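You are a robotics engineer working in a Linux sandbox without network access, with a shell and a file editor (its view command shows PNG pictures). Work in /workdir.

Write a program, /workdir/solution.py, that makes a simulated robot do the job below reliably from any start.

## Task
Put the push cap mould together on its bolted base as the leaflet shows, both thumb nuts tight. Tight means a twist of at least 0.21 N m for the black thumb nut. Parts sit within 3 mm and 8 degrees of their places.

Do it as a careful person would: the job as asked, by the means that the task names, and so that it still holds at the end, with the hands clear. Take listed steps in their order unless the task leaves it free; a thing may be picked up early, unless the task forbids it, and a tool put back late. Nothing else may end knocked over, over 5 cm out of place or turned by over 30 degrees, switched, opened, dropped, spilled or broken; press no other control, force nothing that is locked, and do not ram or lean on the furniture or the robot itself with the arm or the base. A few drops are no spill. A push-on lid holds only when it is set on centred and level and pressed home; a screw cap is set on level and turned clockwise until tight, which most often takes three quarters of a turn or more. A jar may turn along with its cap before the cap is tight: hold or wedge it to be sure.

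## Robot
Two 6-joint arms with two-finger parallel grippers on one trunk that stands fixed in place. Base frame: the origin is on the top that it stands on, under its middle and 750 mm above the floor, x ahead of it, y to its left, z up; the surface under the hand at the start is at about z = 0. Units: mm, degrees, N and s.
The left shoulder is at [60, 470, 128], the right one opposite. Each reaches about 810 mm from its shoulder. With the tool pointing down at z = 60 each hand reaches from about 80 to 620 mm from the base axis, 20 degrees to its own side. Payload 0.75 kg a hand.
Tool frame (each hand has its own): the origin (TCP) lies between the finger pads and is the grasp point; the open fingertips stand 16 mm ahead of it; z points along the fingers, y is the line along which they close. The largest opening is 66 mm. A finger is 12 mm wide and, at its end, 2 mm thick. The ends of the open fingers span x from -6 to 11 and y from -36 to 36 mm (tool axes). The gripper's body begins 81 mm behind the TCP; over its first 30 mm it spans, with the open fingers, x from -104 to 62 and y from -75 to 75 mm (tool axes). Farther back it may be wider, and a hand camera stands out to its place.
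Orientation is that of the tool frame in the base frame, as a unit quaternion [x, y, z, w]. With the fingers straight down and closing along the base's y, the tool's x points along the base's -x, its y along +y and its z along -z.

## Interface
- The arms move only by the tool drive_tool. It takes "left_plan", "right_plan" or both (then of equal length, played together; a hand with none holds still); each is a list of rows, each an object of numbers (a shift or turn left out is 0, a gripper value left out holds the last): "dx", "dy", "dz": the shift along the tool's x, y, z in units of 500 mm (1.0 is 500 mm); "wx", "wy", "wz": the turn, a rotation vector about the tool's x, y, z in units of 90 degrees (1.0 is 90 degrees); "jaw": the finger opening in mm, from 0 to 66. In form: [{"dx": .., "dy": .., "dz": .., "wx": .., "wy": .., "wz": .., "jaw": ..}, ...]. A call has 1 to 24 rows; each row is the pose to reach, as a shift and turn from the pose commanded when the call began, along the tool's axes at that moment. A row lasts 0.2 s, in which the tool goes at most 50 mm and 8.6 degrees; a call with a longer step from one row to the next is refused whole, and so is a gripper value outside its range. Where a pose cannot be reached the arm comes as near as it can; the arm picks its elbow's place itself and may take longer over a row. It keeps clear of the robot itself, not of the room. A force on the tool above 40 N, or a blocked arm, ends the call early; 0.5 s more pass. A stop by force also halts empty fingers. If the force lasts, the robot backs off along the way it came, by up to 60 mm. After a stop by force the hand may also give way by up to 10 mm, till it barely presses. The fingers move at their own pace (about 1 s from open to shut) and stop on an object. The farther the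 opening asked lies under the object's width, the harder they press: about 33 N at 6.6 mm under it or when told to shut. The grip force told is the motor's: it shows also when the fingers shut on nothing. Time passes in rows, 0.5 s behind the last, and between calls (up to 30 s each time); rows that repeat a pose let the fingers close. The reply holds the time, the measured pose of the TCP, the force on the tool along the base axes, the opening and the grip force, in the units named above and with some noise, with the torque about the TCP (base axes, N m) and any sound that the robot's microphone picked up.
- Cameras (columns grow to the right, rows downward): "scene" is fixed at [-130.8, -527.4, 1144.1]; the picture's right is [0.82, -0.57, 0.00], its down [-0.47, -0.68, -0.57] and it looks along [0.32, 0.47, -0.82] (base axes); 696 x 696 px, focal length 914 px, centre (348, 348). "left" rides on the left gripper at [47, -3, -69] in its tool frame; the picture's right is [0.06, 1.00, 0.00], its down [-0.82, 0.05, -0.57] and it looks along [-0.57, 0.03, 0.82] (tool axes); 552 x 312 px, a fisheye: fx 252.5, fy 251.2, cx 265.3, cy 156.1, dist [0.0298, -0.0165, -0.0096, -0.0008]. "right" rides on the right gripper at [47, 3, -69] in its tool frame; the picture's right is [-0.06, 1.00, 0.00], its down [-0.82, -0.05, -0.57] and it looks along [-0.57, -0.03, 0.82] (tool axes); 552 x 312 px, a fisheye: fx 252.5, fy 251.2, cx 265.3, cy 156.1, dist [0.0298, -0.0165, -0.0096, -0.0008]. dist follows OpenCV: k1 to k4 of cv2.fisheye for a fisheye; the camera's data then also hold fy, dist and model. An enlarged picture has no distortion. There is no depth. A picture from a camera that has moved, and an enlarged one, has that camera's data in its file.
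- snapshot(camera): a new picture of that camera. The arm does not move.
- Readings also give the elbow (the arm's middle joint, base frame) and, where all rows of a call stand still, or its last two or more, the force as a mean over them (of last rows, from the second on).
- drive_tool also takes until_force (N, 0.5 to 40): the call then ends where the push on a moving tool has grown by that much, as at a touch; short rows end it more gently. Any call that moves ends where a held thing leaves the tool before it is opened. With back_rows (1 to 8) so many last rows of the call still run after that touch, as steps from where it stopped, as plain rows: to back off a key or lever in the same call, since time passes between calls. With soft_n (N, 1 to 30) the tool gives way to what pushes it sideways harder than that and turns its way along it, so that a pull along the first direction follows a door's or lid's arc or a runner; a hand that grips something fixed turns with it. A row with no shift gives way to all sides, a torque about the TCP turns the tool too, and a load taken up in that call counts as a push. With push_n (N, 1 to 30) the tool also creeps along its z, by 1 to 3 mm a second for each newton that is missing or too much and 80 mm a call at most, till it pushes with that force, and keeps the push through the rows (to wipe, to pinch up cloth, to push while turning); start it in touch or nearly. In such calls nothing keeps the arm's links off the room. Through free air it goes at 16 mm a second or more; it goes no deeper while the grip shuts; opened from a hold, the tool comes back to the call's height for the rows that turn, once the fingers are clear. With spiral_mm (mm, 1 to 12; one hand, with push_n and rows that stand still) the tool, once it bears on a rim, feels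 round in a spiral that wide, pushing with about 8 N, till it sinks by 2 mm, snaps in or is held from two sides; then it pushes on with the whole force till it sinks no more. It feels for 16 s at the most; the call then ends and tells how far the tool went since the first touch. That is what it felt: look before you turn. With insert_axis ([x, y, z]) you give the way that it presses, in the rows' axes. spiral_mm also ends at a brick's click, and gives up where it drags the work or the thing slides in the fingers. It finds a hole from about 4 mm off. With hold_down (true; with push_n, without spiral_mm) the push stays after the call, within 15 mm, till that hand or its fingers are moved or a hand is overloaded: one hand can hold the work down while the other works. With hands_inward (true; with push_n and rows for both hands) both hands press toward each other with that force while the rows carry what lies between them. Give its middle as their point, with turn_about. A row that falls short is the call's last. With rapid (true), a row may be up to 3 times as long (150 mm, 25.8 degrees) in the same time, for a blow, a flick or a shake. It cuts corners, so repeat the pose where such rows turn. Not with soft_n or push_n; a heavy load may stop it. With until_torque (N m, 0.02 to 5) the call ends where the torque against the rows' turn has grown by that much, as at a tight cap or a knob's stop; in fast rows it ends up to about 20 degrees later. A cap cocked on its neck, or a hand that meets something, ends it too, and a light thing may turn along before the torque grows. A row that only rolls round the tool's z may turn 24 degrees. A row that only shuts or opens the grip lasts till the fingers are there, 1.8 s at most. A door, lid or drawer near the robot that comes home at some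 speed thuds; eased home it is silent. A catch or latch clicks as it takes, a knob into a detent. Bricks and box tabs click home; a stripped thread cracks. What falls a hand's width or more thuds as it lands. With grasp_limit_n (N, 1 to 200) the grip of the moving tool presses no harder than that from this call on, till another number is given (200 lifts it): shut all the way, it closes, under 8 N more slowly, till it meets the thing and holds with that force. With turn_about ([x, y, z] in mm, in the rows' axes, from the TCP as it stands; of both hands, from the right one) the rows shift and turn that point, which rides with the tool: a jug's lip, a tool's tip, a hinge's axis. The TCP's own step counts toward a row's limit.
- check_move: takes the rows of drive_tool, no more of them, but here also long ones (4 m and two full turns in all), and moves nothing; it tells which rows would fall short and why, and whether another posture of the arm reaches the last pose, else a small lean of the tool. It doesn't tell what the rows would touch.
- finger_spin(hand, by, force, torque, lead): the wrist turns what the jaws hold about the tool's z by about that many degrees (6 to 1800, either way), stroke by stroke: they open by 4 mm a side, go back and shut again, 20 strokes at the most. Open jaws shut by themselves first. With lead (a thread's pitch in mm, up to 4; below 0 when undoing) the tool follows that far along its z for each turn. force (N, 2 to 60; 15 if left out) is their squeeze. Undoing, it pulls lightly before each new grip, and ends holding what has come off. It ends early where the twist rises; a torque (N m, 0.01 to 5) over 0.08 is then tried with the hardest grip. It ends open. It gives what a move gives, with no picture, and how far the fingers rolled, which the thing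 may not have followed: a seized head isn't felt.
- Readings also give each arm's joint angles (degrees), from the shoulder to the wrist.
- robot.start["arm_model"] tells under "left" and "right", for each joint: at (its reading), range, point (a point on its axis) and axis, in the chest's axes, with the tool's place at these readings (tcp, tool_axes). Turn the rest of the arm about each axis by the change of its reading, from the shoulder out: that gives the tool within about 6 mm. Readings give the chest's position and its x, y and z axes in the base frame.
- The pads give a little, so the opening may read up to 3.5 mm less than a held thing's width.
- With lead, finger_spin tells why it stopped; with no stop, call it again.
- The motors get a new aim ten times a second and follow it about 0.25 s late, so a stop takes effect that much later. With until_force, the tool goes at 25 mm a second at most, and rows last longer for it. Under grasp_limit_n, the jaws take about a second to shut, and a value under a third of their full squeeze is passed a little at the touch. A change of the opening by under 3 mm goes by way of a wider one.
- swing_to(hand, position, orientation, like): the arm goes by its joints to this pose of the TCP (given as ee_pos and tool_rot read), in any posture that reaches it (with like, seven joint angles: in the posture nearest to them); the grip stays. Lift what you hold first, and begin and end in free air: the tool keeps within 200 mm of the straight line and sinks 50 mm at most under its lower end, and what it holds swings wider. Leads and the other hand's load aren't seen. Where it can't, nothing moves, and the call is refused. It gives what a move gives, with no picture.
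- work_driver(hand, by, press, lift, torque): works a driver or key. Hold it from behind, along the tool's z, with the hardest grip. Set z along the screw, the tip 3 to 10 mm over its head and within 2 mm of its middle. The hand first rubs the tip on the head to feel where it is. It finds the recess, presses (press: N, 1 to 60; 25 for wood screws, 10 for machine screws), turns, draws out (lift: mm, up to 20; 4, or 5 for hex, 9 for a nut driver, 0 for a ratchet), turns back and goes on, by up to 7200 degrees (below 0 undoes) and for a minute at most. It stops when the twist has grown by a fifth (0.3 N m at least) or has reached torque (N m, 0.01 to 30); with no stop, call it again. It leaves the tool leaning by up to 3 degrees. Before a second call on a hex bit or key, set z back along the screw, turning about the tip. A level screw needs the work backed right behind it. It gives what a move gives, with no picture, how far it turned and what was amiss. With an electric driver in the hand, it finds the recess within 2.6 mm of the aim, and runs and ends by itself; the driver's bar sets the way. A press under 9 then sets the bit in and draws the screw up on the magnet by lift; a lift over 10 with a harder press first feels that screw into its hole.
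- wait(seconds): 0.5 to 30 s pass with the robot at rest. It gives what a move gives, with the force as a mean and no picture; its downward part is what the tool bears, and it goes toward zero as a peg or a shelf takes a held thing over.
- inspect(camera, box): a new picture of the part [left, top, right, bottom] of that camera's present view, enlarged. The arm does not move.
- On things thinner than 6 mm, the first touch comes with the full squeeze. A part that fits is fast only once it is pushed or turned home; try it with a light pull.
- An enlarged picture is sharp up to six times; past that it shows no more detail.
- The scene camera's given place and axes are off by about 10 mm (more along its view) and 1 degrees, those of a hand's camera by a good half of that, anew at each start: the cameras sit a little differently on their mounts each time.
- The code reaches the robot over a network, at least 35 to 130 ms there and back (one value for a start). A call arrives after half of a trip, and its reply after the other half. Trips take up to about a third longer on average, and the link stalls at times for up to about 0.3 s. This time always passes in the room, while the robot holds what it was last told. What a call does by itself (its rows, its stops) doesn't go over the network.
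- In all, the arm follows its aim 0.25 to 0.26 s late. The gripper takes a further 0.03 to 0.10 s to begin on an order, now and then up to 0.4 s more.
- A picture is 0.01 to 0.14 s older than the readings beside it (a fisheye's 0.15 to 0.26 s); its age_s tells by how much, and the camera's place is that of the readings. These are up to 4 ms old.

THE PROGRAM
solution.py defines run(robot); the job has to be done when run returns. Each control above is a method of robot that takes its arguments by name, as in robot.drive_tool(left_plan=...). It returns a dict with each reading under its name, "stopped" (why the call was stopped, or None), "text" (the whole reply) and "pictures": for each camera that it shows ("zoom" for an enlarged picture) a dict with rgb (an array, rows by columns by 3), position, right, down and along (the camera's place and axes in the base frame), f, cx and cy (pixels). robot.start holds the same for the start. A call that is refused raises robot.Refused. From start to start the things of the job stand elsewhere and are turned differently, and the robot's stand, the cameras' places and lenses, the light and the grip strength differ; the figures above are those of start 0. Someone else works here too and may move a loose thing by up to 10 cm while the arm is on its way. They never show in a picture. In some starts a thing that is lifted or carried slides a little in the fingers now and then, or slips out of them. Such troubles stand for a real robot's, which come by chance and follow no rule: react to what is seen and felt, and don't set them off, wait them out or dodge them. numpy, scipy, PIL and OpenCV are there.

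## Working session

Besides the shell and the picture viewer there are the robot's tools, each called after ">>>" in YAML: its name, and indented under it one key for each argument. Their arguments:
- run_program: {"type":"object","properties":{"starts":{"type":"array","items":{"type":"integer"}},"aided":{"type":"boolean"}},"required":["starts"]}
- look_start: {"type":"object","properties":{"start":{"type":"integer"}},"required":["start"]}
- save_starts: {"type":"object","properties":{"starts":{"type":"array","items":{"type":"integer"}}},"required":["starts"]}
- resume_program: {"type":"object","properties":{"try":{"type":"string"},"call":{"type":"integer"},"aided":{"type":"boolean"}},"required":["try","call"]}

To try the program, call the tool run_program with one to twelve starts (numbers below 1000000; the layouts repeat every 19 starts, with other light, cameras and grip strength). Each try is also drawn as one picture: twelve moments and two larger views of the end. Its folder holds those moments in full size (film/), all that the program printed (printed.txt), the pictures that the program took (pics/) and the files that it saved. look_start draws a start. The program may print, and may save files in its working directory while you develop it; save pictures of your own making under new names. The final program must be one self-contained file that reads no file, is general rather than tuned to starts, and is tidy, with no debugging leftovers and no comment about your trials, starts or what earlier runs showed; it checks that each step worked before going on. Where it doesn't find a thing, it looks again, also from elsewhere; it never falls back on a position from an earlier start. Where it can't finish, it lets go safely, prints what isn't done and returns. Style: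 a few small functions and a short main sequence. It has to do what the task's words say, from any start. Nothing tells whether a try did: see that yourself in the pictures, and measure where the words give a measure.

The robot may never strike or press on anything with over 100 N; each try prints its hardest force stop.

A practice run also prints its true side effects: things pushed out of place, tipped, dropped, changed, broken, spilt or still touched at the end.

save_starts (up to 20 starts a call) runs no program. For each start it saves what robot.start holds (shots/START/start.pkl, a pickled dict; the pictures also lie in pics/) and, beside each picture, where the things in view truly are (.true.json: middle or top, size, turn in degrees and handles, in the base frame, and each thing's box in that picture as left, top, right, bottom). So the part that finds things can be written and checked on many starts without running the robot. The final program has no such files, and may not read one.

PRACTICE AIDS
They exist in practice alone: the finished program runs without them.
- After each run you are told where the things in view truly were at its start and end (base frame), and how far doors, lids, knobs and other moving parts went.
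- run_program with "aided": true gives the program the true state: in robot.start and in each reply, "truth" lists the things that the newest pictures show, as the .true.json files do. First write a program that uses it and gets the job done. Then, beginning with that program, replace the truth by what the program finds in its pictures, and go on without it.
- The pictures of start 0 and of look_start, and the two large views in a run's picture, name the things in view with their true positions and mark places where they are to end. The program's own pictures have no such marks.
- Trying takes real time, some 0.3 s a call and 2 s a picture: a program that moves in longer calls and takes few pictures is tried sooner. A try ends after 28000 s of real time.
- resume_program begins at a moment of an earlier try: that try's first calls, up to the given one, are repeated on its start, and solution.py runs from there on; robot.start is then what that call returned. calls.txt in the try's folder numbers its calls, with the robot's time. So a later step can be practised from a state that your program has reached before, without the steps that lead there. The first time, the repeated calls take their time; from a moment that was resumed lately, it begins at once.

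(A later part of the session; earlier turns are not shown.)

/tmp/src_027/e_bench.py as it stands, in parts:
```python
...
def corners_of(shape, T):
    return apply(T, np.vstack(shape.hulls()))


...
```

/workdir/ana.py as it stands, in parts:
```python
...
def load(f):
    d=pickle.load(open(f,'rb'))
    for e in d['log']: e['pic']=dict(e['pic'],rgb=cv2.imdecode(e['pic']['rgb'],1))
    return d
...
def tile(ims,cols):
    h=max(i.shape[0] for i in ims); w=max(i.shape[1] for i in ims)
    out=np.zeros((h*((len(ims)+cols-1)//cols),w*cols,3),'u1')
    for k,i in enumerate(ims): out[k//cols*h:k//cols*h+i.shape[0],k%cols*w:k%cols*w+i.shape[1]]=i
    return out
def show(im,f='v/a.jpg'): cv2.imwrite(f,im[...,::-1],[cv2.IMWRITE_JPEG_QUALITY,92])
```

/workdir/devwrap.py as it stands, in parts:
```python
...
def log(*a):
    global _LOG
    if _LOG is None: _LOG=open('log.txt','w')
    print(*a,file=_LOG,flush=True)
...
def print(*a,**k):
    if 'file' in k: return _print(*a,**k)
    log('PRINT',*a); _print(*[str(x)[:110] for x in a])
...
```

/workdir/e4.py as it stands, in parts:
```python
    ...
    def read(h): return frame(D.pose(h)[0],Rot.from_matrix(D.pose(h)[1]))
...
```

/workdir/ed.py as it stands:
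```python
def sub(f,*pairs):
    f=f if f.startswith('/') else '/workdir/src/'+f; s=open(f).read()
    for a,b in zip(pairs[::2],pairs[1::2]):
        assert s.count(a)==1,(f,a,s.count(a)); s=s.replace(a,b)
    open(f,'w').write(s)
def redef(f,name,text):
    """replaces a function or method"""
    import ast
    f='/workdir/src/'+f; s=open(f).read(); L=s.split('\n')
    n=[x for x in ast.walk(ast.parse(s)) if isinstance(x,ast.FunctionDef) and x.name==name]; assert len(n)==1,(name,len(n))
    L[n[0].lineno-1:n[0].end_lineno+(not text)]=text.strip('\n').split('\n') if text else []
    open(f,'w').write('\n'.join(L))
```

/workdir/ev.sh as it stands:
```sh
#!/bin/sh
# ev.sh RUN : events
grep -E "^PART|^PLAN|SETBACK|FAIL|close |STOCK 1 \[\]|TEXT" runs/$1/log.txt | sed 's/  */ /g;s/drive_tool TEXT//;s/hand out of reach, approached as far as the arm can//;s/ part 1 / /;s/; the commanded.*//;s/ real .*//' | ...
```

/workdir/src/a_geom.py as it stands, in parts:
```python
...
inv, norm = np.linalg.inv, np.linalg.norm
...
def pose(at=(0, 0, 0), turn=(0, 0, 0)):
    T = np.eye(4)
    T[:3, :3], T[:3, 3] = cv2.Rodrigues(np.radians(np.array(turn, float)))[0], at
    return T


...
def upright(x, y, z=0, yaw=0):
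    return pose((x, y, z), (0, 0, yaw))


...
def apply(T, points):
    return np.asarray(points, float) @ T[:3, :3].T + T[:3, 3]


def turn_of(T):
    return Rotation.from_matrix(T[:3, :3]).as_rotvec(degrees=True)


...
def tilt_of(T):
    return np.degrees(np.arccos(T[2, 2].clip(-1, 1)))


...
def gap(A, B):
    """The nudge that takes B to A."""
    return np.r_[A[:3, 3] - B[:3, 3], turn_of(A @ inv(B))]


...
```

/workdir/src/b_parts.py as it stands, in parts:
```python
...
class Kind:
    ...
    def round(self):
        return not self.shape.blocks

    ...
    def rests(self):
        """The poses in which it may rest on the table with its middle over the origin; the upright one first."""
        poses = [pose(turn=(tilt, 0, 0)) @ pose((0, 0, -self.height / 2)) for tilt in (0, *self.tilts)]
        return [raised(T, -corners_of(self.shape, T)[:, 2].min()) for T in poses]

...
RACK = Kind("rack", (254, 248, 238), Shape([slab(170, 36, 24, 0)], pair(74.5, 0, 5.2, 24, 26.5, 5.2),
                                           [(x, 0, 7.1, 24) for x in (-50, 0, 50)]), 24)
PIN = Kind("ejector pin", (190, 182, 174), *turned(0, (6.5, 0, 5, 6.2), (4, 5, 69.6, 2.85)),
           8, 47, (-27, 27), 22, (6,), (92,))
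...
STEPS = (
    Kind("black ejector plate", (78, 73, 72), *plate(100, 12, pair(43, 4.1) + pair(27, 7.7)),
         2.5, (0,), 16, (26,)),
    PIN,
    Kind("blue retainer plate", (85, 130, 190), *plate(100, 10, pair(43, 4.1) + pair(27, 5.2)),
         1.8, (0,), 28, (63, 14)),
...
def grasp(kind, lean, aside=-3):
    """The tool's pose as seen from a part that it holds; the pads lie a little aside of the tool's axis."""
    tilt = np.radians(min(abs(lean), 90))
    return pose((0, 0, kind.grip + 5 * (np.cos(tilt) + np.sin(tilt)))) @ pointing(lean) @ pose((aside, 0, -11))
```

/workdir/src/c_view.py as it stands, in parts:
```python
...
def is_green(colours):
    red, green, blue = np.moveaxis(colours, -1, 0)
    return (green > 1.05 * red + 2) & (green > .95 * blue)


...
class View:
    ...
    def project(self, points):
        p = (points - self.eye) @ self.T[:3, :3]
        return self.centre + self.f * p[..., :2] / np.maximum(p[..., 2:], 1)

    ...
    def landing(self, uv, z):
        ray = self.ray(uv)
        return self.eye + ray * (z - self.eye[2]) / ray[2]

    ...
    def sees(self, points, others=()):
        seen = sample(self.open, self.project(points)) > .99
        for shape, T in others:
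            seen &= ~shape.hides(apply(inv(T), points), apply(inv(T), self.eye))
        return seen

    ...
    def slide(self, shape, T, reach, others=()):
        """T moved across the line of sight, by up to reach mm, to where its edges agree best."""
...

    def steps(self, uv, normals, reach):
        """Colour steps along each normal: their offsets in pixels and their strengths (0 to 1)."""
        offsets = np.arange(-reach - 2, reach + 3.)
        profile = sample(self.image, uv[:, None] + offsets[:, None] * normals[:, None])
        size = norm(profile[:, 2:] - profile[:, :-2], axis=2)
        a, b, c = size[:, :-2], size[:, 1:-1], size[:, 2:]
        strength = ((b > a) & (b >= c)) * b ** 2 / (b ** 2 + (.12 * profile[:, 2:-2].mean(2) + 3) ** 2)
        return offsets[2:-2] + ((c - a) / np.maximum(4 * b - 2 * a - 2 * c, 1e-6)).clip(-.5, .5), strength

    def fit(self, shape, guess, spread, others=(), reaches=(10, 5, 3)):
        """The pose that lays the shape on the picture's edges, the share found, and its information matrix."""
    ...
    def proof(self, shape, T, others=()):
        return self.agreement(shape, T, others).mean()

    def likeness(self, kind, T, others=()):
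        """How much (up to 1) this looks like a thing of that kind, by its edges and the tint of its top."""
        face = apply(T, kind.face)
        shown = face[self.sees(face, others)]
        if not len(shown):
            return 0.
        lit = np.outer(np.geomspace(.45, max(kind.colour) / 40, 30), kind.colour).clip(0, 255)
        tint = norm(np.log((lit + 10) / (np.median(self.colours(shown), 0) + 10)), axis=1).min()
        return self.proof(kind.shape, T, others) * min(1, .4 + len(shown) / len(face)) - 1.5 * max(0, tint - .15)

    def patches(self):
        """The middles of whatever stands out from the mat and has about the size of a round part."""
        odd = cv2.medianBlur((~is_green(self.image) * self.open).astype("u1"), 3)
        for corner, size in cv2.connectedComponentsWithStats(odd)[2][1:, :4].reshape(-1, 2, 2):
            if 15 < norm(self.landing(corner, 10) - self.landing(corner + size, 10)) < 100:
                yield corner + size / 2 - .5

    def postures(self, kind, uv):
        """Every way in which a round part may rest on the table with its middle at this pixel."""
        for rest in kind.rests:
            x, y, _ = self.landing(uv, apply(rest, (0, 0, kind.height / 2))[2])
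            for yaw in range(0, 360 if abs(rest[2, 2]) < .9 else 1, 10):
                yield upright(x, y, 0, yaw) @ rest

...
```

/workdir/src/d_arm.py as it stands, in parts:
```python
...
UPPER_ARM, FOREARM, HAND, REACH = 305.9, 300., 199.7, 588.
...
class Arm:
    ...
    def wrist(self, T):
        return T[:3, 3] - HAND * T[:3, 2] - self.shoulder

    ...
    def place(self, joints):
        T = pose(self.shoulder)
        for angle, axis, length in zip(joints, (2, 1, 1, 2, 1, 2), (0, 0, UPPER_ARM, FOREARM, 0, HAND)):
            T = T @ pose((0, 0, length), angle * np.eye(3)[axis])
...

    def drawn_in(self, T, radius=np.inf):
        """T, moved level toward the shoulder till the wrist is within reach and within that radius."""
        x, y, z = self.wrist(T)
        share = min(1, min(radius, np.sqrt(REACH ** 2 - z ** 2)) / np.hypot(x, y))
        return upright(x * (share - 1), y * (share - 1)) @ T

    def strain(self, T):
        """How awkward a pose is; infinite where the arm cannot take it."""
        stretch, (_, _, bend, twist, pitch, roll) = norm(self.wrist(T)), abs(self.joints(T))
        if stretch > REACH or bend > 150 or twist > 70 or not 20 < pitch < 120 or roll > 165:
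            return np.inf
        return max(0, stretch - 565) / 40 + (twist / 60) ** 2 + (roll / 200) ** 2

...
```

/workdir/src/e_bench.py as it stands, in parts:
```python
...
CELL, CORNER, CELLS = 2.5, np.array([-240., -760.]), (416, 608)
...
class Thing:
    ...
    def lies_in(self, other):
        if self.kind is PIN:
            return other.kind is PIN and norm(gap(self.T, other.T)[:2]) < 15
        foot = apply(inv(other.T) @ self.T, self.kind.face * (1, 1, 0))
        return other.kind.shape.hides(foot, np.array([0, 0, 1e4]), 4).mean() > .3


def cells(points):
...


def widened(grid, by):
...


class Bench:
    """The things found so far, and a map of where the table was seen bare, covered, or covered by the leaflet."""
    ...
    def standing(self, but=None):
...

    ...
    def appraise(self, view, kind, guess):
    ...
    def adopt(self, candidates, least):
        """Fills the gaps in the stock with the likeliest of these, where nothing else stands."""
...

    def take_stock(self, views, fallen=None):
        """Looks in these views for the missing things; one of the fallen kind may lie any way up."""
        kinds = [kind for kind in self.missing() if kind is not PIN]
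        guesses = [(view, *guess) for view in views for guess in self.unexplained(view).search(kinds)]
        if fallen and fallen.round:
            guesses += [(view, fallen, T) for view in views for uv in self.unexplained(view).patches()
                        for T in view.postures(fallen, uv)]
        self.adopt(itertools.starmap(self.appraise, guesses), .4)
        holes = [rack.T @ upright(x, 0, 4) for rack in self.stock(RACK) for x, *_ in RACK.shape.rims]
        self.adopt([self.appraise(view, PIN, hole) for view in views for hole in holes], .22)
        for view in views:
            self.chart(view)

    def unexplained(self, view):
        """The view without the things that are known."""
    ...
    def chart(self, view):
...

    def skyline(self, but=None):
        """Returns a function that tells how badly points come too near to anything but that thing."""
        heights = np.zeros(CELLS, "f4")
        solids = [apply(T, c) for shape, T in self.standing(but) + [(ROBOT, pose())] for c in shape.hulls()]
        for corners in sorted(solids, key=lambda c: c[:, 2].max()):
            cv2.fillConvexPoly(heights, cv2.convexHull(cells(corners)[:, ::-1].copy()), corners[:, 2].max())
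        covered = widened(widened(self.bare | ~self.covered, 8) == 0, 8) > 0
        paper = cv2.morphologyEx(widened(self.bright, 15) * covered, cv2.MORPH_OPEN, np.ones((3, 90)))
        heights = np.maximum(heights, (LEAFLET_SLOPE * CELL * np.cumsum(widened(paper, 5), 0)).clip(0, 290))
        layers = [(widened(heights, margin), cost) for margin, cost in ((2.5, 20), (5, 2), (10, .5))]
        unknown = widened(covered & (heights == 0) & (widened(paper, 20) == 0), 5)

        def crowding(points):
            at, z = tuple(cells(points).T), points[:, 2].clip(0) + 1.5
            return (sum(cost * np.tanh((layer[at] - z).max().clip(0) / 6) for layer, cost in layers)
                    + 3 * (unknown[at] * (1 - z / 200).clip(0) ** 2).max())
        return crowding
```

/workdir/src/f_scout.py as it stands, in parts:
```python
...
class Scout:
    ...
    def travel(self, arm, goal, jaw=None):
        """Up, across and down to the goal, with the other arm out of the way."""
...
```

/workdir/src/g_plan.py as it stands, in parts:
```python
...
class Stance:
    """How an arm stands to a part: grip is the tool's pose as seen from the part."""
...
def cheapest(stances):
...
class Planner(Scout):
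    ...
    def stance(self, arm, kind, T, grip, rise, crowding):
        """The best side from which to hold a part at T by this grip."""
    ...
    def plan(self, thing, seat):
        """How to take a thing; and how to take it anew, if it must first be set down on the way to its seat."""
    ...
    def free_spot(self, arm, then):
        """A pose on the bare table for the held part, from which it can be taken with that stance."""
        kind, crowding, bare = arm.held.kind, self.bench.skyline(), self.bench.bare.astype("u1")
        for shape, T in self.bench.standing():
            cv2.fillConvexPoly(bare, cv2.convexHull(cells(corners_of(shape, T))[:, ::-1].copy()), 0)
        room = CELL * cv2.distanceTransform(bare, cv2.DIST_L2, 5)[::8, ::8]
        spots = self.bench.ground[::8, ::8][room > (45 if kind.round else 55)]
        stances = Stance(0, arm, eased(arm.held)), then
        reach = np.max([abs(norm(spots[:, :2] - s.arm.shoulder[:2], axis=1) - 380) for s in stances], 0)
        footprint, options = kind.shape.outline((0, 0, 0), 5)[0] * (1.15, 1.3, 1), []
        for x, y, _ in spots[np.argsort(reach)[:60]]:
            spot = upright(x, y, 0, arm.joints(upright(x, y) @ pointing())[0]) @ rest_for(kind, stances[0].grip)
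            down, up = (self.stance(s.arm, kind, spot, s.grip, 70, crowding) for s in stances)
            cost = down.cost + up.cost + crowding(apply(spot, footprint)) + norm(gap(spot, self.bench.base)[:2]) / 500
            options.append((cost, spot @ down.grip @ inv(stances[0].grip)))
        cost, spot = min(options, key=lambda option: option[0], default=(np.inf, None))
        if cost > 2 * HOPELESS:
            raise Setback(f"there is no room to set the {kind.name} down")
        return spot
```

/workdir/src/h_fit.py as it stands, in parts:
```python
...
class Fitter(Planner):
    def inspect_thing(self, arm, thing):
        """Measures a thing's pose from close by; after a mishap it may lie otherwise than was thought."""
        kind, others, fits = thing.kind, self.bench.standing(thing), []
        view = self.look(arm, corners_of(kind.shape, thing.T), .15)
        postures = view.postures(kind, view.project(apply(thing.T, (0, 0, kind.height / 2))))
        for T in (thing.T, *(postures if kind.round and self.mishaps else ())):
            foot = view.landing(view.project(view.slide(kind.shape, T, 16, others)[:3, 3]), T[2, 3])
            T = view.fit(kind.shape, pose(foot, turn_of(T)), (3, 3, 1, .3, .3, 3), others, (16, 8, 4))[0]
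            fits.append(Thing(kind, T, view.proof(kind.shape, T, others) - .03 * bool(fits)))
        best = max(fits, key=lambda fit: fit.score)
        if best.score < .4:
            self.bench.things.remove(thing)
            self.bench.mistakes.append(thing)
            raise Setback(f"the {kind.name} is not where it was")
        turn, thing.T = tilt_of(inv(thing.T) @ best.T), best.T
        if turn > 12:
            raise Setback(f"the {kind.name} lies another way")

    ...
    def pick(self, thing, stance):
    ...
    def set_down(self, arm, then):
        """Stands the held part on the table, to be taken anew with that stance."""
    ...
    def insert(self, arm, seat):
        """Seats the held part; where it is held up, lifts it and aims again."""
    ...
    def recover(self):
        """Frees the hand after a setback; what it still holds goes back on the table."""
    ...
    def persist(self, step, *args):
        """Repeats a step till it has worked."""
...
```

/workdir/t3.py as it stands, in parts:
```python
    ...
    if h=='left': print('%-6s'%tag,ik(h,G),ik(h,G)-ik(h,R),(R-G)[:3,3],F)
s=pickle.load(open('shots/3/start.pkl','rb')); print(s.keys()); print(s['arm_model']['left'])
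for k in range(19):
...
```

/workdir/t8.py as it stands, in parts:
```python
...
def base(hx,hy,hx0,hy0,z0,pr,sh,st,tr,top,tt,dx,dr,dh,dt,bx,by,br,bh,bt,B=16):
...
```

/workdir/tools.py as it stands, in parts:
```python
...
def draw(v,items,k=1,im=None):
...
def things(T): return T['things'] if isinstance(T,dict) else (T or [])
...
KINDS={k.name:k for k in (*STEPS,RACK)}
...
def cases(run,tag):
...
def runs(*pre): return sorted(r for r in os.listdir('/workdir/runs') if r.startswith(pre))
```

```bash
cd /workdir; ./ev.sh 028_start31 125 2 | head -50;  ./ev.sh 028_start32 125 2 | head -70; grep -A12 "tilt 180" runs/028_start29/log.txt | head -12 | sed 's/  */ /g' | cut -c1-220
```

```text
PART black thumb nut
 close 0.73 [374.5 -71.3 0.6] t1 d [-1.3 0.4 0.6 0.1 -0.6 -0.1]
STOCK 1 [] thumb nut [ 210. -106.] t0 0.65;
PLAN black thumb nut [ 210. -106. 0.] right c0.0 lean-0 None
 close 0.75 [ 209.7 -104.8 -0.7] t1 d [-0.6 1. -0.7 -0.7 0.3 0.1]
PART steel sprue bush
 close 0.78 [ 390.6 -378.7 0.9] t1 d [-1.3 -0.3 0.9 0.6 -0.1 -0. ]
 #100  heard: thud
STOCK 1 [] prue bush [ 342. -719.] t75 0.45;
PLAN steel sprue bush [ 342. -719. 6.] tilt 75 right c2.6 lean39
SETBACK #161 the steel sprue bush is not where it was
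 close 0.05 [ 342.3 -719.4 5.6] t75 d [ 0. 0. 0. -0. 0. -0.]
FAIL a steel sprue bush was not found
PART brass guide bush
 close 0.78 [155.3 -58.9 1.2] t1 d [ 3.2 -5.9 1.2 0.4 0.3 -0.1]
STOCK 1 [] uide bush [191. 104.] t80 0.51;
PLAN brass guide bush [191. 104. 9.] tilt 80 right c2.1 lean51
 close 0.70 [191.2 107.7 9.7] t80 d [ 0.5 3.9 0.9 -0.7 -0.3 -1.8]
 #307  right : row 6 (row 6: joint 5 at its end (1 is at the shoulder); short by 3.0 mm and 2.0 degrees)
SETBACK #307 the right arm fell short
 #309  right : row 2 (row 2: joint 5 at its end (1 is at the shoulder); short by 8.0 mm and 5.0 degrees)
SETBACK #309 the right arm fell short
FAIL the right arm fell short
 out.append('FAIL'); log('FAIL',e); f.bench.wanted[kind]=len(f.bench.stock(kind)); f.persist(lambda:f.recover() or True)
PART black thumb nut
 close 0.75 [326.1 -48.9 -2.7] t1 d [ 5.4 4.4 -2.7 0.5 0.2 0. ]
STOCK 1 [] thumb nut [383. 212.] t0 0.79;
PLAN black thumb nut [383. 212. 0.] left c0.0 lean-0 None
 close 0.80 [384.1 212.2 0.1] t1 d [1.3 0.5 0.1 0.2 0.7 0.1]
PART steel sprue bush
 close 0.82 [ 360. -162.4 0.3] t0 d [ 1.9 0.9 0.3 0.2 0.3 -0. ]
 #99  heard: thud
STOCK 1 [] prue bush [276. -82.] t90 0.40;
PLAN steel sprue bush [276. -82. 11.] tilt 90 right c7.1 lean90
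 close 0.43 [277.5 -82. 11.2] t90 d [ 1.2 0.2 0.2 -0.1 0. -0.3]
PLAN steel sprue bush [ 268. -132. 6.] tilt 75 right c1.9 lean-45
 close 0.67 [ 270.8 -133.1 6.4] t75 d [ 3.2 -1.4 0.8 -0.2 -0.3 -0.2]
 #154  right : row 14 (row 14: joint 5 at its end (1 is at the shoulder); short by 3.0 mm and 7.0 degrees)
SETBACK #154 the right arm fell short
 #156  right : row 2 (row 2: joint 5 at its end (1 is at the shoulder); short by 2.0 mm and 6.0 degrees)
SETBACK #156 the right arm fell short
PLAN steel sprue bush [ 280. -140. 0.] left c1.3 lean-28 None
 close 0.75 [ 283.4 -138.1 -1.4] t1 d [ 3.4 1.9 -1.4 0.3 -0.5 -0. ]
PART brass guide bush
 close 0.79 [ 353.4 -257.8 -0.4] t1 d [-0.2 1.1 -0.4 0.4 0.6 -0. ]
 #192  right : row 8 (row 8: the arm would meet the robot's body; short by 31.0 mm and 1.0 degrees)
FAIL the right arm fell short
PART copper core
 close 0.73 [220.4 22.3 1.2] t0 d [1.9 2. 1.2 0. 0.1 0. ]
 #215  heard: thud
STOCK 1 [] pper core [ 346. -215.] t0 0.86;
PLAN copper core [ 346. -215. 0.] right c0.6 lean-20 None
 close 0.83 [ 347.3 -214. 1.7] t0 d [ 1.1 0.6 1.7 -0.2 0. -0. ]
PART grey spacer
 close 0.85 [330.5 277.2 2.5] t1 d [ 0.8 1.8 2.5 -1.1 0.4 -0.5]
 #232  left : row 7 (row 7: the arm would meet the robot's body; short by 24.0 mm and 1.0 degrees)
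SETBACK #232 the left arm fell short
FAIL the left arm fell short
PART red buffer
 close 0.92 [202.9 165. -0.4] t1 d [ 1.4 1.1 -0.4 0.7 -0.3 -0. ]
STOCK 1 [] ed buffer [ 169. -132.] t0 0.87;
PLAN red buffer [ 169. -132. 0.] left c0.6 lean-20 None
 close 0.91 [ 172. -132.4 -3.4] t1 d [ 2.8 -0.5 -3.4 -0.2 -0.6 -0. ]
PART ejector pin
 close 0.39 [ 487.7 -144.9 4.2] t0 d [ 1.3 -0.2 0.2 -0. 0.1 -0. ]
STOCK 1 [] ector pin [ 168. -164.] t92 0.65;
PLAN ejector pin [ 168. -164. 6.] tilt 92 right c3.4 lean-50
 close 0.56 [ 168.7 -162.1 4.6] t92 d [ 0.3 1.9 -1.7 -0. 0.1 -1.5]
 #293  stopped in row 8 (right hand): the held thing left the tool
SETBACK #293 stopped in row 8 (right hand): the held thing left the tool
STOCK 1 [] ector pin [ 207. -158.] t92 0.42;
PLAN ejector pin [ 207. -158. 6.] tilt 92 right c8.0 lean-107
 close 0.52 [ 208. -158.2 5.6] t92 d [ 1.2 -0.6 -0.7 0. -0. -2.5]
PLAN ejector pin [ 382. -230. 6.] tilt 92 right c2.7 lean-50
 close 0.64 [ 382.9 -228.6 5.1] t92 d [ 1.2 1.8 -1.2 -0.4 -0.2 0.4]
FAIL the right arm fell short
 out.append('FAIL'); log('FAIL',e); f.bench.wanted[kind]=len(f.bench.stock(kind)); f.persist(lambda:f.recover() or True)
PLAN black thumb nut [124. -79. 15.] tilt 180 right c1.6 lean-138
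 #382 drive_tool TEXT right hand out of reach, approached as far as the arm can: row 6 (row 6: joint 5 at its end (1 is at the shoulder); short by 6.0 mm and 2.0 degrees)
SETBACK #382 part 1 the right arm fell short
 #383 jaws 66 -> 65.5 0.0 [172.2 -55.7 182. ]
 #384 t776 r p10 [172.6 -53.9 178.5] err [ 0.4 1.8 -3.5 -0.7 0.1 -0.2] F [-4.1, -15.9, -4.9] o 65.5
PLAN black thumb nut [124. -79. 15.] tilt 180 right c1.6 lean-138
 #385 drive_tool TEXT right hand out of reach, approached as far as the arm can: row 1 (row 1: joint 5 at its end (1 is at the shoulder); short by 6.0 mm and 2.0 degrees)
SETBACK #385 part 1 the right arm fell short
 #386 jaws 66 -> 65.9 0.1 [172.4 -53. 178.1]
 #387 t780 r p10 [172.6 -51.8 175.4] err [ 0.2 1.2 -2.7 0. -0. 0. ] F [-1.7, -8.9, -0.4] o 65.9
PLAN black thumb nut [124. -79. 15.] tilt 180 right c1.6 lean-138
 #388 drive_tool TEXT right hand out of reach, approached as far as the arm can: row 1 (row 1: joint 5 at its end (1 is at the shoulder); short by 4.0 mm and 1.0 degrees)
```

```bash
cd /workdir; cat > t30.py <<'EOF'
# fallen parts in wide views: crops, mask, scores
from tools import *
import sys
ims=[]
for r in runs(*sys.argv[1:]):
  seen={}
  for c in cases(r,'survey'):
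    v=c['view']
    for t in c['truth']:
        if t['name'] in KINDS and t['tilt']>30 and t['centre'][2]<30 and v.sees(np.array([t['centre']]))[0]:
            key=tuple(t['centre']); seen[key]=seen.get(key,0)+1
            if seen[key]>3: continue
            kind=KINDS[t['name']]; uv=v.project(np.array(t['centre'])); b=Bench(); b.base=c['base']; u=b.unexplained(v)
            P=[p for p in u.patches() if norm(p-uv)<35]
            best=max([b.appraise(v,kind,T) for p in P for T in v.postures(kind,p)],key=lambda t:t.score,default=None)
            print(r[9:],c['n'],t['name'][-9:],t['centre'][:2],t['tilt'],len(P),best and '%.2f %.2f t%.0f'%(best.score,v.proof(kind.shape,best.T),tilt_of(best.T)))
            im=draw(v,[(kind.shape,best.T)] if best else [],1); m=np.dstack([(~is_green(v.image)*u.open*255).astype('u1')]*3)
            ims+=[cv2.resize(cv2.getRectSubPix(x,(110,110),tuple(map(float,uv))),(165,165)) for x in (v.image.astype('u1'),m)]
show(tile(ims,8))
EOF
python3 t30.py 028
```

```text
29 131 uide bush [208.0, -109.0] 80 1 0.11 0.11 t180
29 133 uide bush [208.0, -109.0] 80 1 0.06 0.17 t0
29 135 uide bush [208.0, -109.0] 80 1 0.10 0.13 t180
29 316 ey spacer [170.0, -205.0] 90 1 0.65 0.63 t90
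29 316 ector pin [245.0, -118.0] 92 1 0.65 0.65 t92
29 381 uide bush [204.0, -135.0] 80 1 0.14 0.13 t180
29 381 thumb nut [117.0, -81.0] 180 1 0.46 0.46 t180
31 104 prue bush [316.0, -99.0] 75 1 0.15 0.14 t180
31 106 prue bush [316.0, -99.0] 75 1 0.00 0.11 t75
31 108 prue bush [316.0, -99.0] 75 0 None
31 292 uide bush [193.0, 95.0] 80 1 0.17 0.18 t180
31 294 uide bush [193.0, 95.0] 80 1 0.50 0.43 t80
32 103 prue bush [266.0, -101.0] 85 1 0.19 0.19 t90
32 105 prue bush [266.0, -101.0] 85 0 None
32 107 prue bush [266.0, -101.0] 85 1 0.19 0.16 t75
32 284 ector pin [198.0, -160.0] 92 1 0.64 0.63 t92
32 297 ector pin [234.0, -154.0] 92 1 0.41 0.42 t92
```

View /workdir/v/a.jpg

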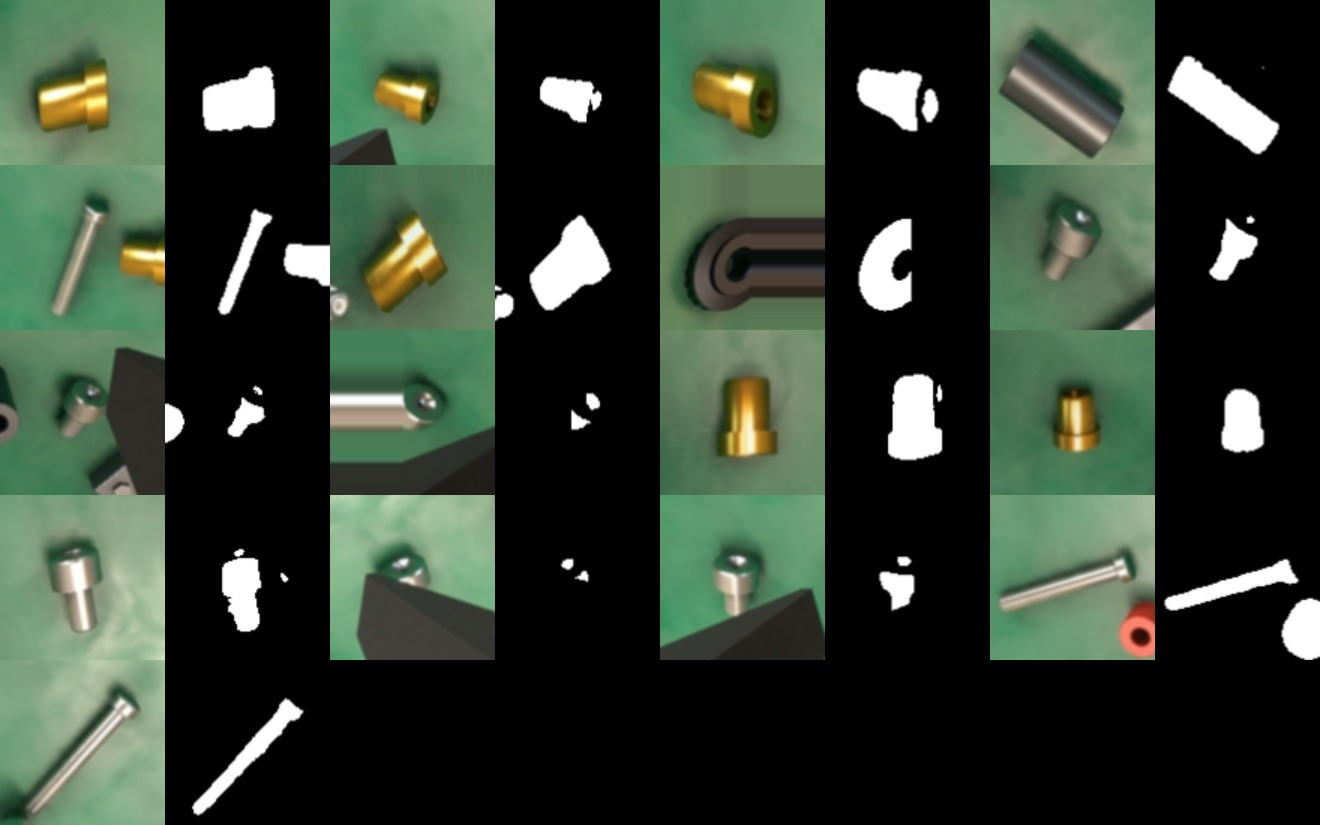

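```bash
cd /workdir; python3 - <<'EOF'
from ed import *
sub('c_view.py','''by its edges and the tint of its top."""
        face = apply(T, kind.face)
''','''by its edges and its tint."""
        face = apply(T, kind.face * (1, 1, 1 if tilt_of(T) < 45 else .6))
''')
import pickle
d=pickle.load(open('shots/0/start.pkl','rb')); m=d['arm_model']['left']
print([j['range'] for j in (m['joints'] if 'joints' in m else m)])
EOF
python3 t30.py 028 | cut -d' ' -f1,2,4,7-; cat > t31.py <<'EOF'
# false candidates among fallen postures
from tools import *
import sys
for r in runs(*sys.argv[1:]):
  out={}
  for c in list(cases(r,'survey'))[:22]:
    v=c['view']; b=Bench(); b.base=c['base']
    d=pickle.load(open(sorted(glob.glob(f'runs/{r}/ck/*'),key=lambda f:int(f.split('/')[-1][:-4]))[0],'rb')); b.things=[Thing(KINDS[n],T,s) for n,T,s in d['things']]
    for p in b.unexplained(v).patches():
        out['n']=out.get('n',0)+1
        for kind in STEPS:
            if kind.round:
                t=max((b.appraise(v,kind,T) for T in list(v.postures(kind,p))[::-3]),key=lambda t:t.score)
                if t.score>.33: out.setdefault(kind.name[-9:],[]).append((round(float(t.score),2),*t.T[:2,3].astype(int).tolist()))
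  print(r,out)
EOF
time python3 t31.py 027_start31
```

```text
29 131 bush 80 1 0.27 0.27 t80
29 133 bush 80 1 0.48 0.44 t80
29 135 bush 80 1 0.19 0.18 t80
29 316 spacer 90 1 0.65 0.63 t90
29 316 pin 92 1 0.65 0.65 t92
29 381 bush 80 1 0.41 0.40 t80
29 381 nut 180 1 0.43 0.46 t180
31 104 bush 75 1 0.34 0.34 t75
31 106 bush 75 1 0.35 0.32 t75
31 108 bush 75 0 None
31 292 bush 80 1 0.51 0.48 t80
31 294 bush 80 1 0.50 0.43 t80
32 103 bush 85 1 0.33 0.34 t90
32 105 bush 85 0 None
32 107 bush 85 1 0.28 0.25 t90
32 284 pin 92 1 0.64 0.63 t92
32 297 pin 92 1 0.41 0.42 t92
027_start31 {'n': 35, 'ector pin': [(0.38, 297, 725), (0.36, 543, 670), (0.37, 634, 261), (0.69, 521, 86), (0.45, 531, 268), (0.34, 647, -710), (0.65, 516, -163)], 'prue bush': [(0.35, 517, 550)], 'thumb nut': [(0.42, 423, 425)], 'ey spacer': [(0.54, 533, -696)]}Traceback (most recent call last):
  File "<stdin>", line 9, in <module>
TypeError: string indices must be integers, not 'str'

real	0m39.652s
user	0m39.434s
sys	0m0.331s
```

```bash
cd /workdir; python3 - <<'EOF'
from ed import *
sub('/workdir/t30.py',"if best else [],1);","if best else [],3);","ims+=[cv2.resize(cv2.getRectSubPix(x,(110,110),tuple(map(float,uv))),(165,165)) for x in (v.image.astype('u1'),m)]","ims+=[cv2.getRectSubPix(im,(220,220),tuple(map(float,uv*3)))]*('bush' in kind.name and len(P))","tile(ims,8)","tile(ims,5)")
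import pickle
d=pickle.load(open('shots/0/start.pkl','rb')); print(str(d['arm_model']['left'])[:600])
EOF
python3 t30.py 028 >/dev/null
```

```text
{'at': [49.3, 2.87, 0.0, 70.17, -0.06, 108.04, 49.1], 'range': [[-175.0, 175.0], [-104.0, 70.0], [0.0, 0.0], [2.0, 178.0], [-175.0, 175.0], [-105.0, 126.0], [-175.0, 175.0]], 'point': [[60.0, 470.0, -48.0], [60.0, 470.0, 0.0], [60.0, 470.0, 0.0], [108.6, 413.5, 296.7], [233.3, 268.5, 355.0], [295.7, 195.9, 384.1], [294.5, 197.5, 279.4]], 'axis': [[0.0, 0.0, -1.0], [0.7581, 0.6521, 0.0], [0.0, 0.0, 0.0], [0.7581, 0.6521, 0.0], [-0.6238, 0.7252, -0.2916], [0.7579, 0.6523, 0.001], [0.0116, -0.015, 0.9998]], 'slides': [False, False, False, False, False, False, False], 'tcp': [293.5, 198.9, 184.4],
```

View /workdir/v/a.jpg

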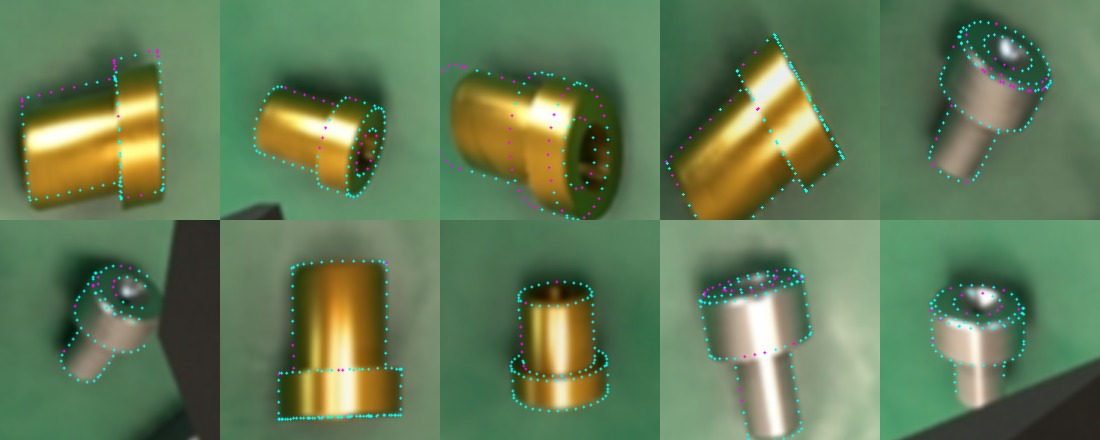

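```bash
cd /workdir; cat > /tmp/e.py <<'EOF'
from ed import *
redef('d_arm.py','drawn_in','''
    def drawn_in(self, T, radius=np.inf):
        """T, leant back till the wrist can bend so, and moved in till it is within reach and within that radius."""
        for _ in range(3):
            joints = self.joints(T)
            joints[4] -= 1.5 * max(0, joints[4] - self.offsets[4] - 123)
            T = pose(T[:3, 3], turn_of(self.place(joints)))
        x, y, z = self.wrist(T)
        share = min(1, min(radius, np.sqrt(REACH ** 2 - z ** 2)) / np.hypot(x, y))
        return upright(x * (share - 1), y * (share - 1)) @ T
''')
sub('d_arm.py','abs(self.joints(T))','abs(self.joints(T) - self.offsets)','20 < pitch < 120','20 < pitch < 122')
sub('e_bench.py','''        if fallen and fallen.round:
            guesses += [(view, fallen, T) for view in views for uv in self.unexplained(view).patches()
                        for T in view.postures(fallen, uv)]
        self.adopt(itertools.starmap(self.appraise, guesses), .4)
''','''        strays = [thing for view in views if fallen and fallen.round for thing in self.strays(view, fallen)]
        self.adopt([*itertools.starmap(self.appraise, guesses), *strays], .4)
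''','''    def take_stock(''','''    def strays(self, view, kind):
        """What might be a fallen part of this kind; all the more where the table was bare before."""
        vacant = self.room() > 0
        for uv in self.unexplained(view).patches():
            for T in view.postures(kind, uv):
                thing = self.appraise(view, kind, view.shifted(kind.shape, T, 5))
                thing.score += .45 * vacant[tuple(cells(corners_of(kind.shape, thing.T)).T)].mean() - .3
                yield thing

    def take_stock(''','''        for view in views:
            self.chart(view)
''','''        for view in views:
            self.chart(view)
        self.bare |= widened(self.heights(), 8) > 0
''','''    def skyline(self, but=None):
        """Returns a function that tells how badly points come too near to anything but that thing."""
        heights = np.zeros(CELLS, "f4")
''','''    def heights(self, but=None):
        heights = np.zeros(CELLS, "f4")
''','''corners[:, 2].max())
        covered''','''corners[:, 2].max())
        return heights

    def room(self):
        """How far the table is known to be free round each cell."""
        return CELL * cv2.distanceTransform((self.bare & (self.heights() == 0)).astype("u1"), cv2.DIST_L2, 5)

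    def skyline(self, but=None):
        """Returns a function that tells how badly points come too near to anything but that thing."""
        covered''','np.maximum(heights, (LEAF','np.maximum(self.heights(but), (LEAF',
'''        if self.kind is PIN:
            return other.kind is PIN and norm(gap(self.T, other.T)[:2]) < 15
''','''        if self.kind is PIN:
            return other.kind is not RACK and norm(gap(self.T, other.T)[:2]) < 15
''')
sub('g_plan.py','''        kind, crowding, bare = arm.held.kind, self.bench.skyline(), self.bench.bare.astype("u1")
        for shape, T in self.bench.standing():
            cv2.fillConvexPoly(bare, cv2.convexHull(cells(corners_of(shape, T))[:, ::-1].copy()), 0)
        room = CELL * cv2.distanceTransform(bare, cv2.DIST_L2, 5)[::8, ::8]
        spots = self.bench.ground[::8, ::8][room > (45 if kind.round else 55)]
''','''        kind, crowding = arm.held.kind, self.bench.skyline()
        spots = self.bench.ground[::8, ::8][self.bench.room()[::8, ::8] > (40 if kind.round else 50)]
''')
sub('c_view.py','''    def steps(self''','''    def shifted(self, shape, T, reach, others=()):
        """Like slide, for a thing that stays on the table."""
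        return pose(self.landing(self.project(self.slide(shape, T, reach, others)[:3, 3]), T[2, 3]), turn_of(T))

    def steps(self''')
sub('h_fit.py','''            foot = view.landing(view.project(view.slide(kind.shape, T, 16, others)[:3, 3]), T[2, 3])
            T = view.fit(kind.shape, pose(foot, turn_of(T)), (3, 3, 1, .3, .3, 3), others, (16, 8, 4))[0]
''','''            T = view.shifted(kind.shape, T, 16, others)
            T = view.fit(kind.shape, T, (3, 3, 1, .3, .3, 3), others, (16, 8, 4))[0]
''','if best.score < .4:','if best.score < .3 + .1 * abs(best.T[2, 2]):')
EOF
python3 - <<'EOF'
import sys; sys.path.insert(0,'/workdir'); exec(open('/tmp/e.py').read())
EOF
cat > x4.py <<'EOF'
class Up(Exception): pass
@guarded
def run(robot):
    global rest_for
    f=Fitter(robot); f.persist(f.survey); plan=f.plan; rf=rest_for
    def check(thing,seat):
        take,_=plan(thing,seat); arm=take.arm
        f.travel(arm, arm.drawn_in(thing.T @ take.grip @ pose((0, 0, -60))),55.); f.inspect_thing(arm,thing); raise Up
    f.plan=check; out=[]
    for kind in [k for k in STEPS if k.round][::-1]:
        seat=f.bench.base@upright(kind.seats[0],0,kind.level); f.mishaps=[]
        try:
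            log('PART',kind.name); thing=f.bench.stock(kind)[0]
            for lean,rest in [(45,1),(135,-1)][:1+(180 in kind.tilts)]:
                cr=f.bench.skyline(thing); rest_for=lambda k,g:k.rests[rest]
                take=cheapest(f.stance(a,kind,thing.T,grasp(kind,s*lean),35,cr) for a in f.arms for s in(1,-1))
                try: f.pick(thing,take); f.set_down(take.arm,Stance(0,take.arm,grasp(kind,135)))
                finally: rest_for=rf
                thing=f.bench.things[-1]
            f.bench.things.remove(thing); log('FAIL-not toppled')
            f.recover(); others=[t for t in f.bench.stock(kind)]
            stock=f.bench.stock; f.bench.wanted[kind]-=len(others); f.bench.stock=lambda k:[t for t in stock(k) if t not in others]
            try: f.persist(f.deliver,kind,seat)
            finally: del f.bench.stock; f.bench.wanted[kind]=len(f.bench.stock(kind))
        except Up: out.append('ok')
        except (Defeat,Setback,ValueError) as e:
            out.append('FAIL'); log('FAIL',e); f.bench.wanted[kind]=len(f.bench.stock(kind)); f.persist(lambda:f.recover() or True)
    print(*out); f.persist(f.withdraw)
EOF
./build.sh x4.py; timeout 500 python3 dry.py 9 2>&1 | tail -3
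```

```text
ok 1500

S 9 pla l6 0.2 ; pin r-12 0.2 ; pin r-12 0.2 ; pla l6 0.1 ; buf r12 2.1 ; buf l6 0.1 ; spa r0 0.0 ; spa r-12 0.2 ; pla l0 0.3 ; cor r20 1.0 ; cor r0 0.0 ; pla l0 0.0 ; bus r0 0.0 ; bus r-12 0.2 ; bus r0 0.0 ; nut r6 0.2 ; calls 434 t 638 cpu 11
```

>>> run_program:
  starts: [31,19,23]
  aided: true

```text
start 31: the program ran to its end; ended at 881 s after 419 calls; force stops 1, the hardest at 47 N; side effects: none; picture: runs/029_start31/film.png
truly, at the start (base frame, mm): black ejector plate middle [108.0, 324.0, 6.0], turned -115.0 degrees; blue retainer plate middle [396.0, 240.0, 5.0], turned -160.0 degrees; silver core plate middle [458.0, 421.0, 8.0], turned -149.0 degrees; gold cavity plate middle [456.0, 13.0, 10.0], turned -86.0 degrees; ejector pin middle [480.0, -150.0, 39.0], turned -90.0 degrees; red buffer middle [419.0, 123.0, 11.0], turned 15.0 degrees; grey spacer middle [430.0, -276.0, 22.0], turned 165.0 degrees; copper core middle [272.0, -292.0, 11.0], turned 99.0 degrees; brass guide bush middle [523.0, -340.0, 13.0], turned -21.0 degrees; ejector pin middle [480.0, -200.0, 39.0], turned -90.0 degrees; red buffer middle [390.0, 319.0, 11.0], turned -69.0 degrees; grey spacer middle [338.0, -149.0, 22.0], turned -103.0 degrees; copper core middle [252.0, -195.0, 11.0], turned 159.0 degrees; brass guide bush middle [151.0, -55.0, 13.0], turned 17.0 degrees; steel sprue bush middle [390.0, -377.0, 16.0], turned -120.0 degrees; black thumb nut middle [310.0, -226.0, 8.0], turned -153.0 degrees
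truly, at the end (base frame, mm): black ejector plate middle [108.0, 324.0, 6.0], turned -115.0 degrees; blue retainer plate middle [396.0, 240.0, 5.0], turned -160.0 degrees; silver core plate middle [458.0, 421.0, 8.0], turned -149.0 degrees; gold cavity plate middle [456.0, 13.0, 10.0], turned -86.0 degrees; ejector pin middle [480.0, -150.0, 39.0], turned -90.0 degrees; red buffer middle [161.0, -97.0, 11.0], turned 179.0 degrees; grey spacer middle [430.0, -276.0, 22.0], turned 165.0 degrees; copper core middle [39.0, -118.0, 13.0], turned -70.0 degrees; brass guide bush middle [523.0, -340.0, 13.0], turned -21.0 degrees; ejector pin middle [100.0, -118.0, 35.0], turned -12.0 degrees; red buffer middle [390.0, 319.0, 11.0], turned -69.0 degrees; grey spacer middle [39.0, 142.0, 12.0], turned 86.0 degrees; copper core middle [252.0, -195.0, 11.0], turned 159.0 degrees; brass guide bush middle [219.0, -142.0, 11.0], turned 89.0 degrees; steel sprue bush middle [422.0, -479.0, 9.0], turned -6.0 degrees; black thumb nut middle [310.0, -226.0, 8.0], turned -153.0 degrees
ok FAIL FAIL FAIL FAIL ok ok

start 19: the program ran to its end; ended at 821 s after 393 calls; force stops 3, the hardest at 44 N; side effects: none; picture: runs/029_start19/film.png
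truly, at the start (base frame, mm): black ejector plate middle [232.0, 248.0, 6.0], turned 88.0 degrees; blue retainer plate middle [215.0, 447.0, 5.0], turned -29.0 degrees; silver core plate middle [465.0, 365.0, 8.0], turned 11.0 degrees; gold cavity plate middle [475.0, 76.0, 10.0], turned 108.0 degrees; ejector pin middle [480.0, -150.0, 39.0], turned -90.0 degrees; red buffer middle [202.0, 118.0, 11.0], turned -169.0 degrees; grey spacer middle [383.0, 165.0, 22.0], turned -23.0 degrees; copper core middle [377.0, -30.0, 11.0], turned -19.0 degrees; brass guide bush middle [424.0, -114.0, 13.0], turned -163.0 degrees; ejector pin middle [480.0, -200.0, 39.0], turned -90.0 degrees; red buffer middle [229.0, 363.0, 11.0], turned 156.0 degrees; grey spacer middle [156.0, -82.0, 22.0], turned 69.0 degrees; copper core middle [369.0, -95.0, 11.0], turned 90.0 degrees; brass guide bush middle [484.0, -56.0, 13.0], turned -13.0 degrees; steel sprue bush middle [153.0, -138.0, 16.0], turned -110.0 degrees; black thumb nut middle [188.0, 54.0, 8.0], turned -147.0 degrees
truly, at the end (base frame, mm): black ejector plate middle [232.0, 248.0, 6.0], turned 88.0 degrees; blue retainer plate middle [215.0, 447.0, 5.0], turned -29.0 degrees; silver core plate middle [465.0, 365.0, 8.0], turned 11.0 degrees; gold cavity plate middle [475.0, 76.0, 10.0], turned 108.0 degrees; ejector pin middle [282.0, -157.0, 35.0], turned -112.0 degrees; red buffer middle [203.0, 96.0, 11.0], turned -144.0 degrees; grey spacer middle [81.0, 139.0, 13.0], turned 92.0 degrees; copper core middle [377.0, -30.0, 11.0], turned -19.0 degrees; brass guide bush middle [424.0, -114.0, 13.0], turned -163.0 degrees; ejector pin middle [480.0, -200.0, 39.0], turned -90.0 degrees; red buffer middle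 [229.0, 363.0, 11.0], turned 156.0 degrees; grey spacer middle [156.0, -82.0, 22.0], turned 69.0 degrees; copper core middle [240.0, -119.0, 11.0], turned -117.0 degrees; brass guide bush middle [408.0, 457.0, 11.0], turned -12.0 degrees; steel sprue bush middle [381.0, -240.0, 10.0], turned -112.0 degrees; black thumb nut middle [124.0, 76.0, 8.0], turned -2.0 degrees
ok FAIL FAIL FAIL FAIL ok ok

start 23: the program ran to its end; ended at 982 s after 446 calls; force stops 1, the hardest at 40 N; side effects: none; picture: runs/029_start23/film.png
truly, at the start (base frame, mm): black ejector plate middle [35.0, 130.0, 6.0], turned 14.0 degrees; blue retainer plate middle [306.0, 239.0, 5.0], turned -58.0 degrees; silver core plate middle [199.0, 325.0, 8.0], turned -92.0 degrees; gold cavity plate middle [373.0, -4.0, 10.0], turned 104.0 degrees; ejector pin middle [380.0, -150.0, 39.0], turned -90.0 degrees; red buffer middle [431.0, 402.0, 11.0], turned 33.0 degrees; grey spacer middle [194.0, -150.0, 22.0], turned 42.0 degrees; copper core middle [110.0, -48.0, 11.0], turned 57.0 degrees; brass guide bush middle [471.0, -275.0, 13.0], turned -171.0 degrees; ejector pin middle [380.0, -200.0, 39.0], turned -90.0 degrees; red buffer middle [258.0, 330.0, 11.0], turned -178.0 degrees; grey spacer middle [104.0, -209.0, 22.0], turned 92.0 degrees; copper core middle [299.0, -323.0, 11.0], turned -177.0 degrees; brass guide bush middle [170.0, -96.0, 13.0], turned -109.0 degrees; steel sprue bush middle [258.0, -275.0, 16.0], turned -16.0 degrees; black thumb nut middle [485.0, -194.0, 8.0], turned -89.0 degrees
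truly, at the end (base frame, mm): black ejector plate middle [35.0, 130.0, 6.0], turned 14.0 degrees; blue retainer plate middle [306.0, 239.0, 5.0], turned -58.0 degrees; silver core plate middle [199.0, 325.0, 8.0], turned -92.0 degrees; gold cavity plate middle [373.0, -4.0, 10.0], turned 104.0 degrees; ejector pin middle [380.0, -150.0, 39.0], turned -90.0 degrees; red buffer middle [360.0, 285.0, 10.0], turned 147.0 degrees; grey spacer middle [194.0, -150.0, 22.0], turned 42.0 degrees; copper core middle [248.0, -118.0, 11.0], turned 135.0 degrees; brass guide bush middle [471.0, -275.0, 13.0], turned -171.0 degrees; ejector pin middle [88.0, -77.0, 35.0], turned -128.0 degrees; red buffer middle [258.0, 330.0, 11.0], turned -178.0 degrees; grey spacer middle [430.0, -542.0, 12.0], turned 169.0 degrees; copper core middle [299.0, -323.0, 11.0], turned -177.0 degrees; brass guide bush middle [429.0, -481.0, 11.0], turned -5.0 degrees; steel sprue bush middle [27.0, -98.0, 9.0], turned 100.0 degrees; black thumb nut middle [485.0, -194.0, 8.0], turned -89.0 degrees
ok FAIL FAIL FAIL FAIL FAIL ok
```

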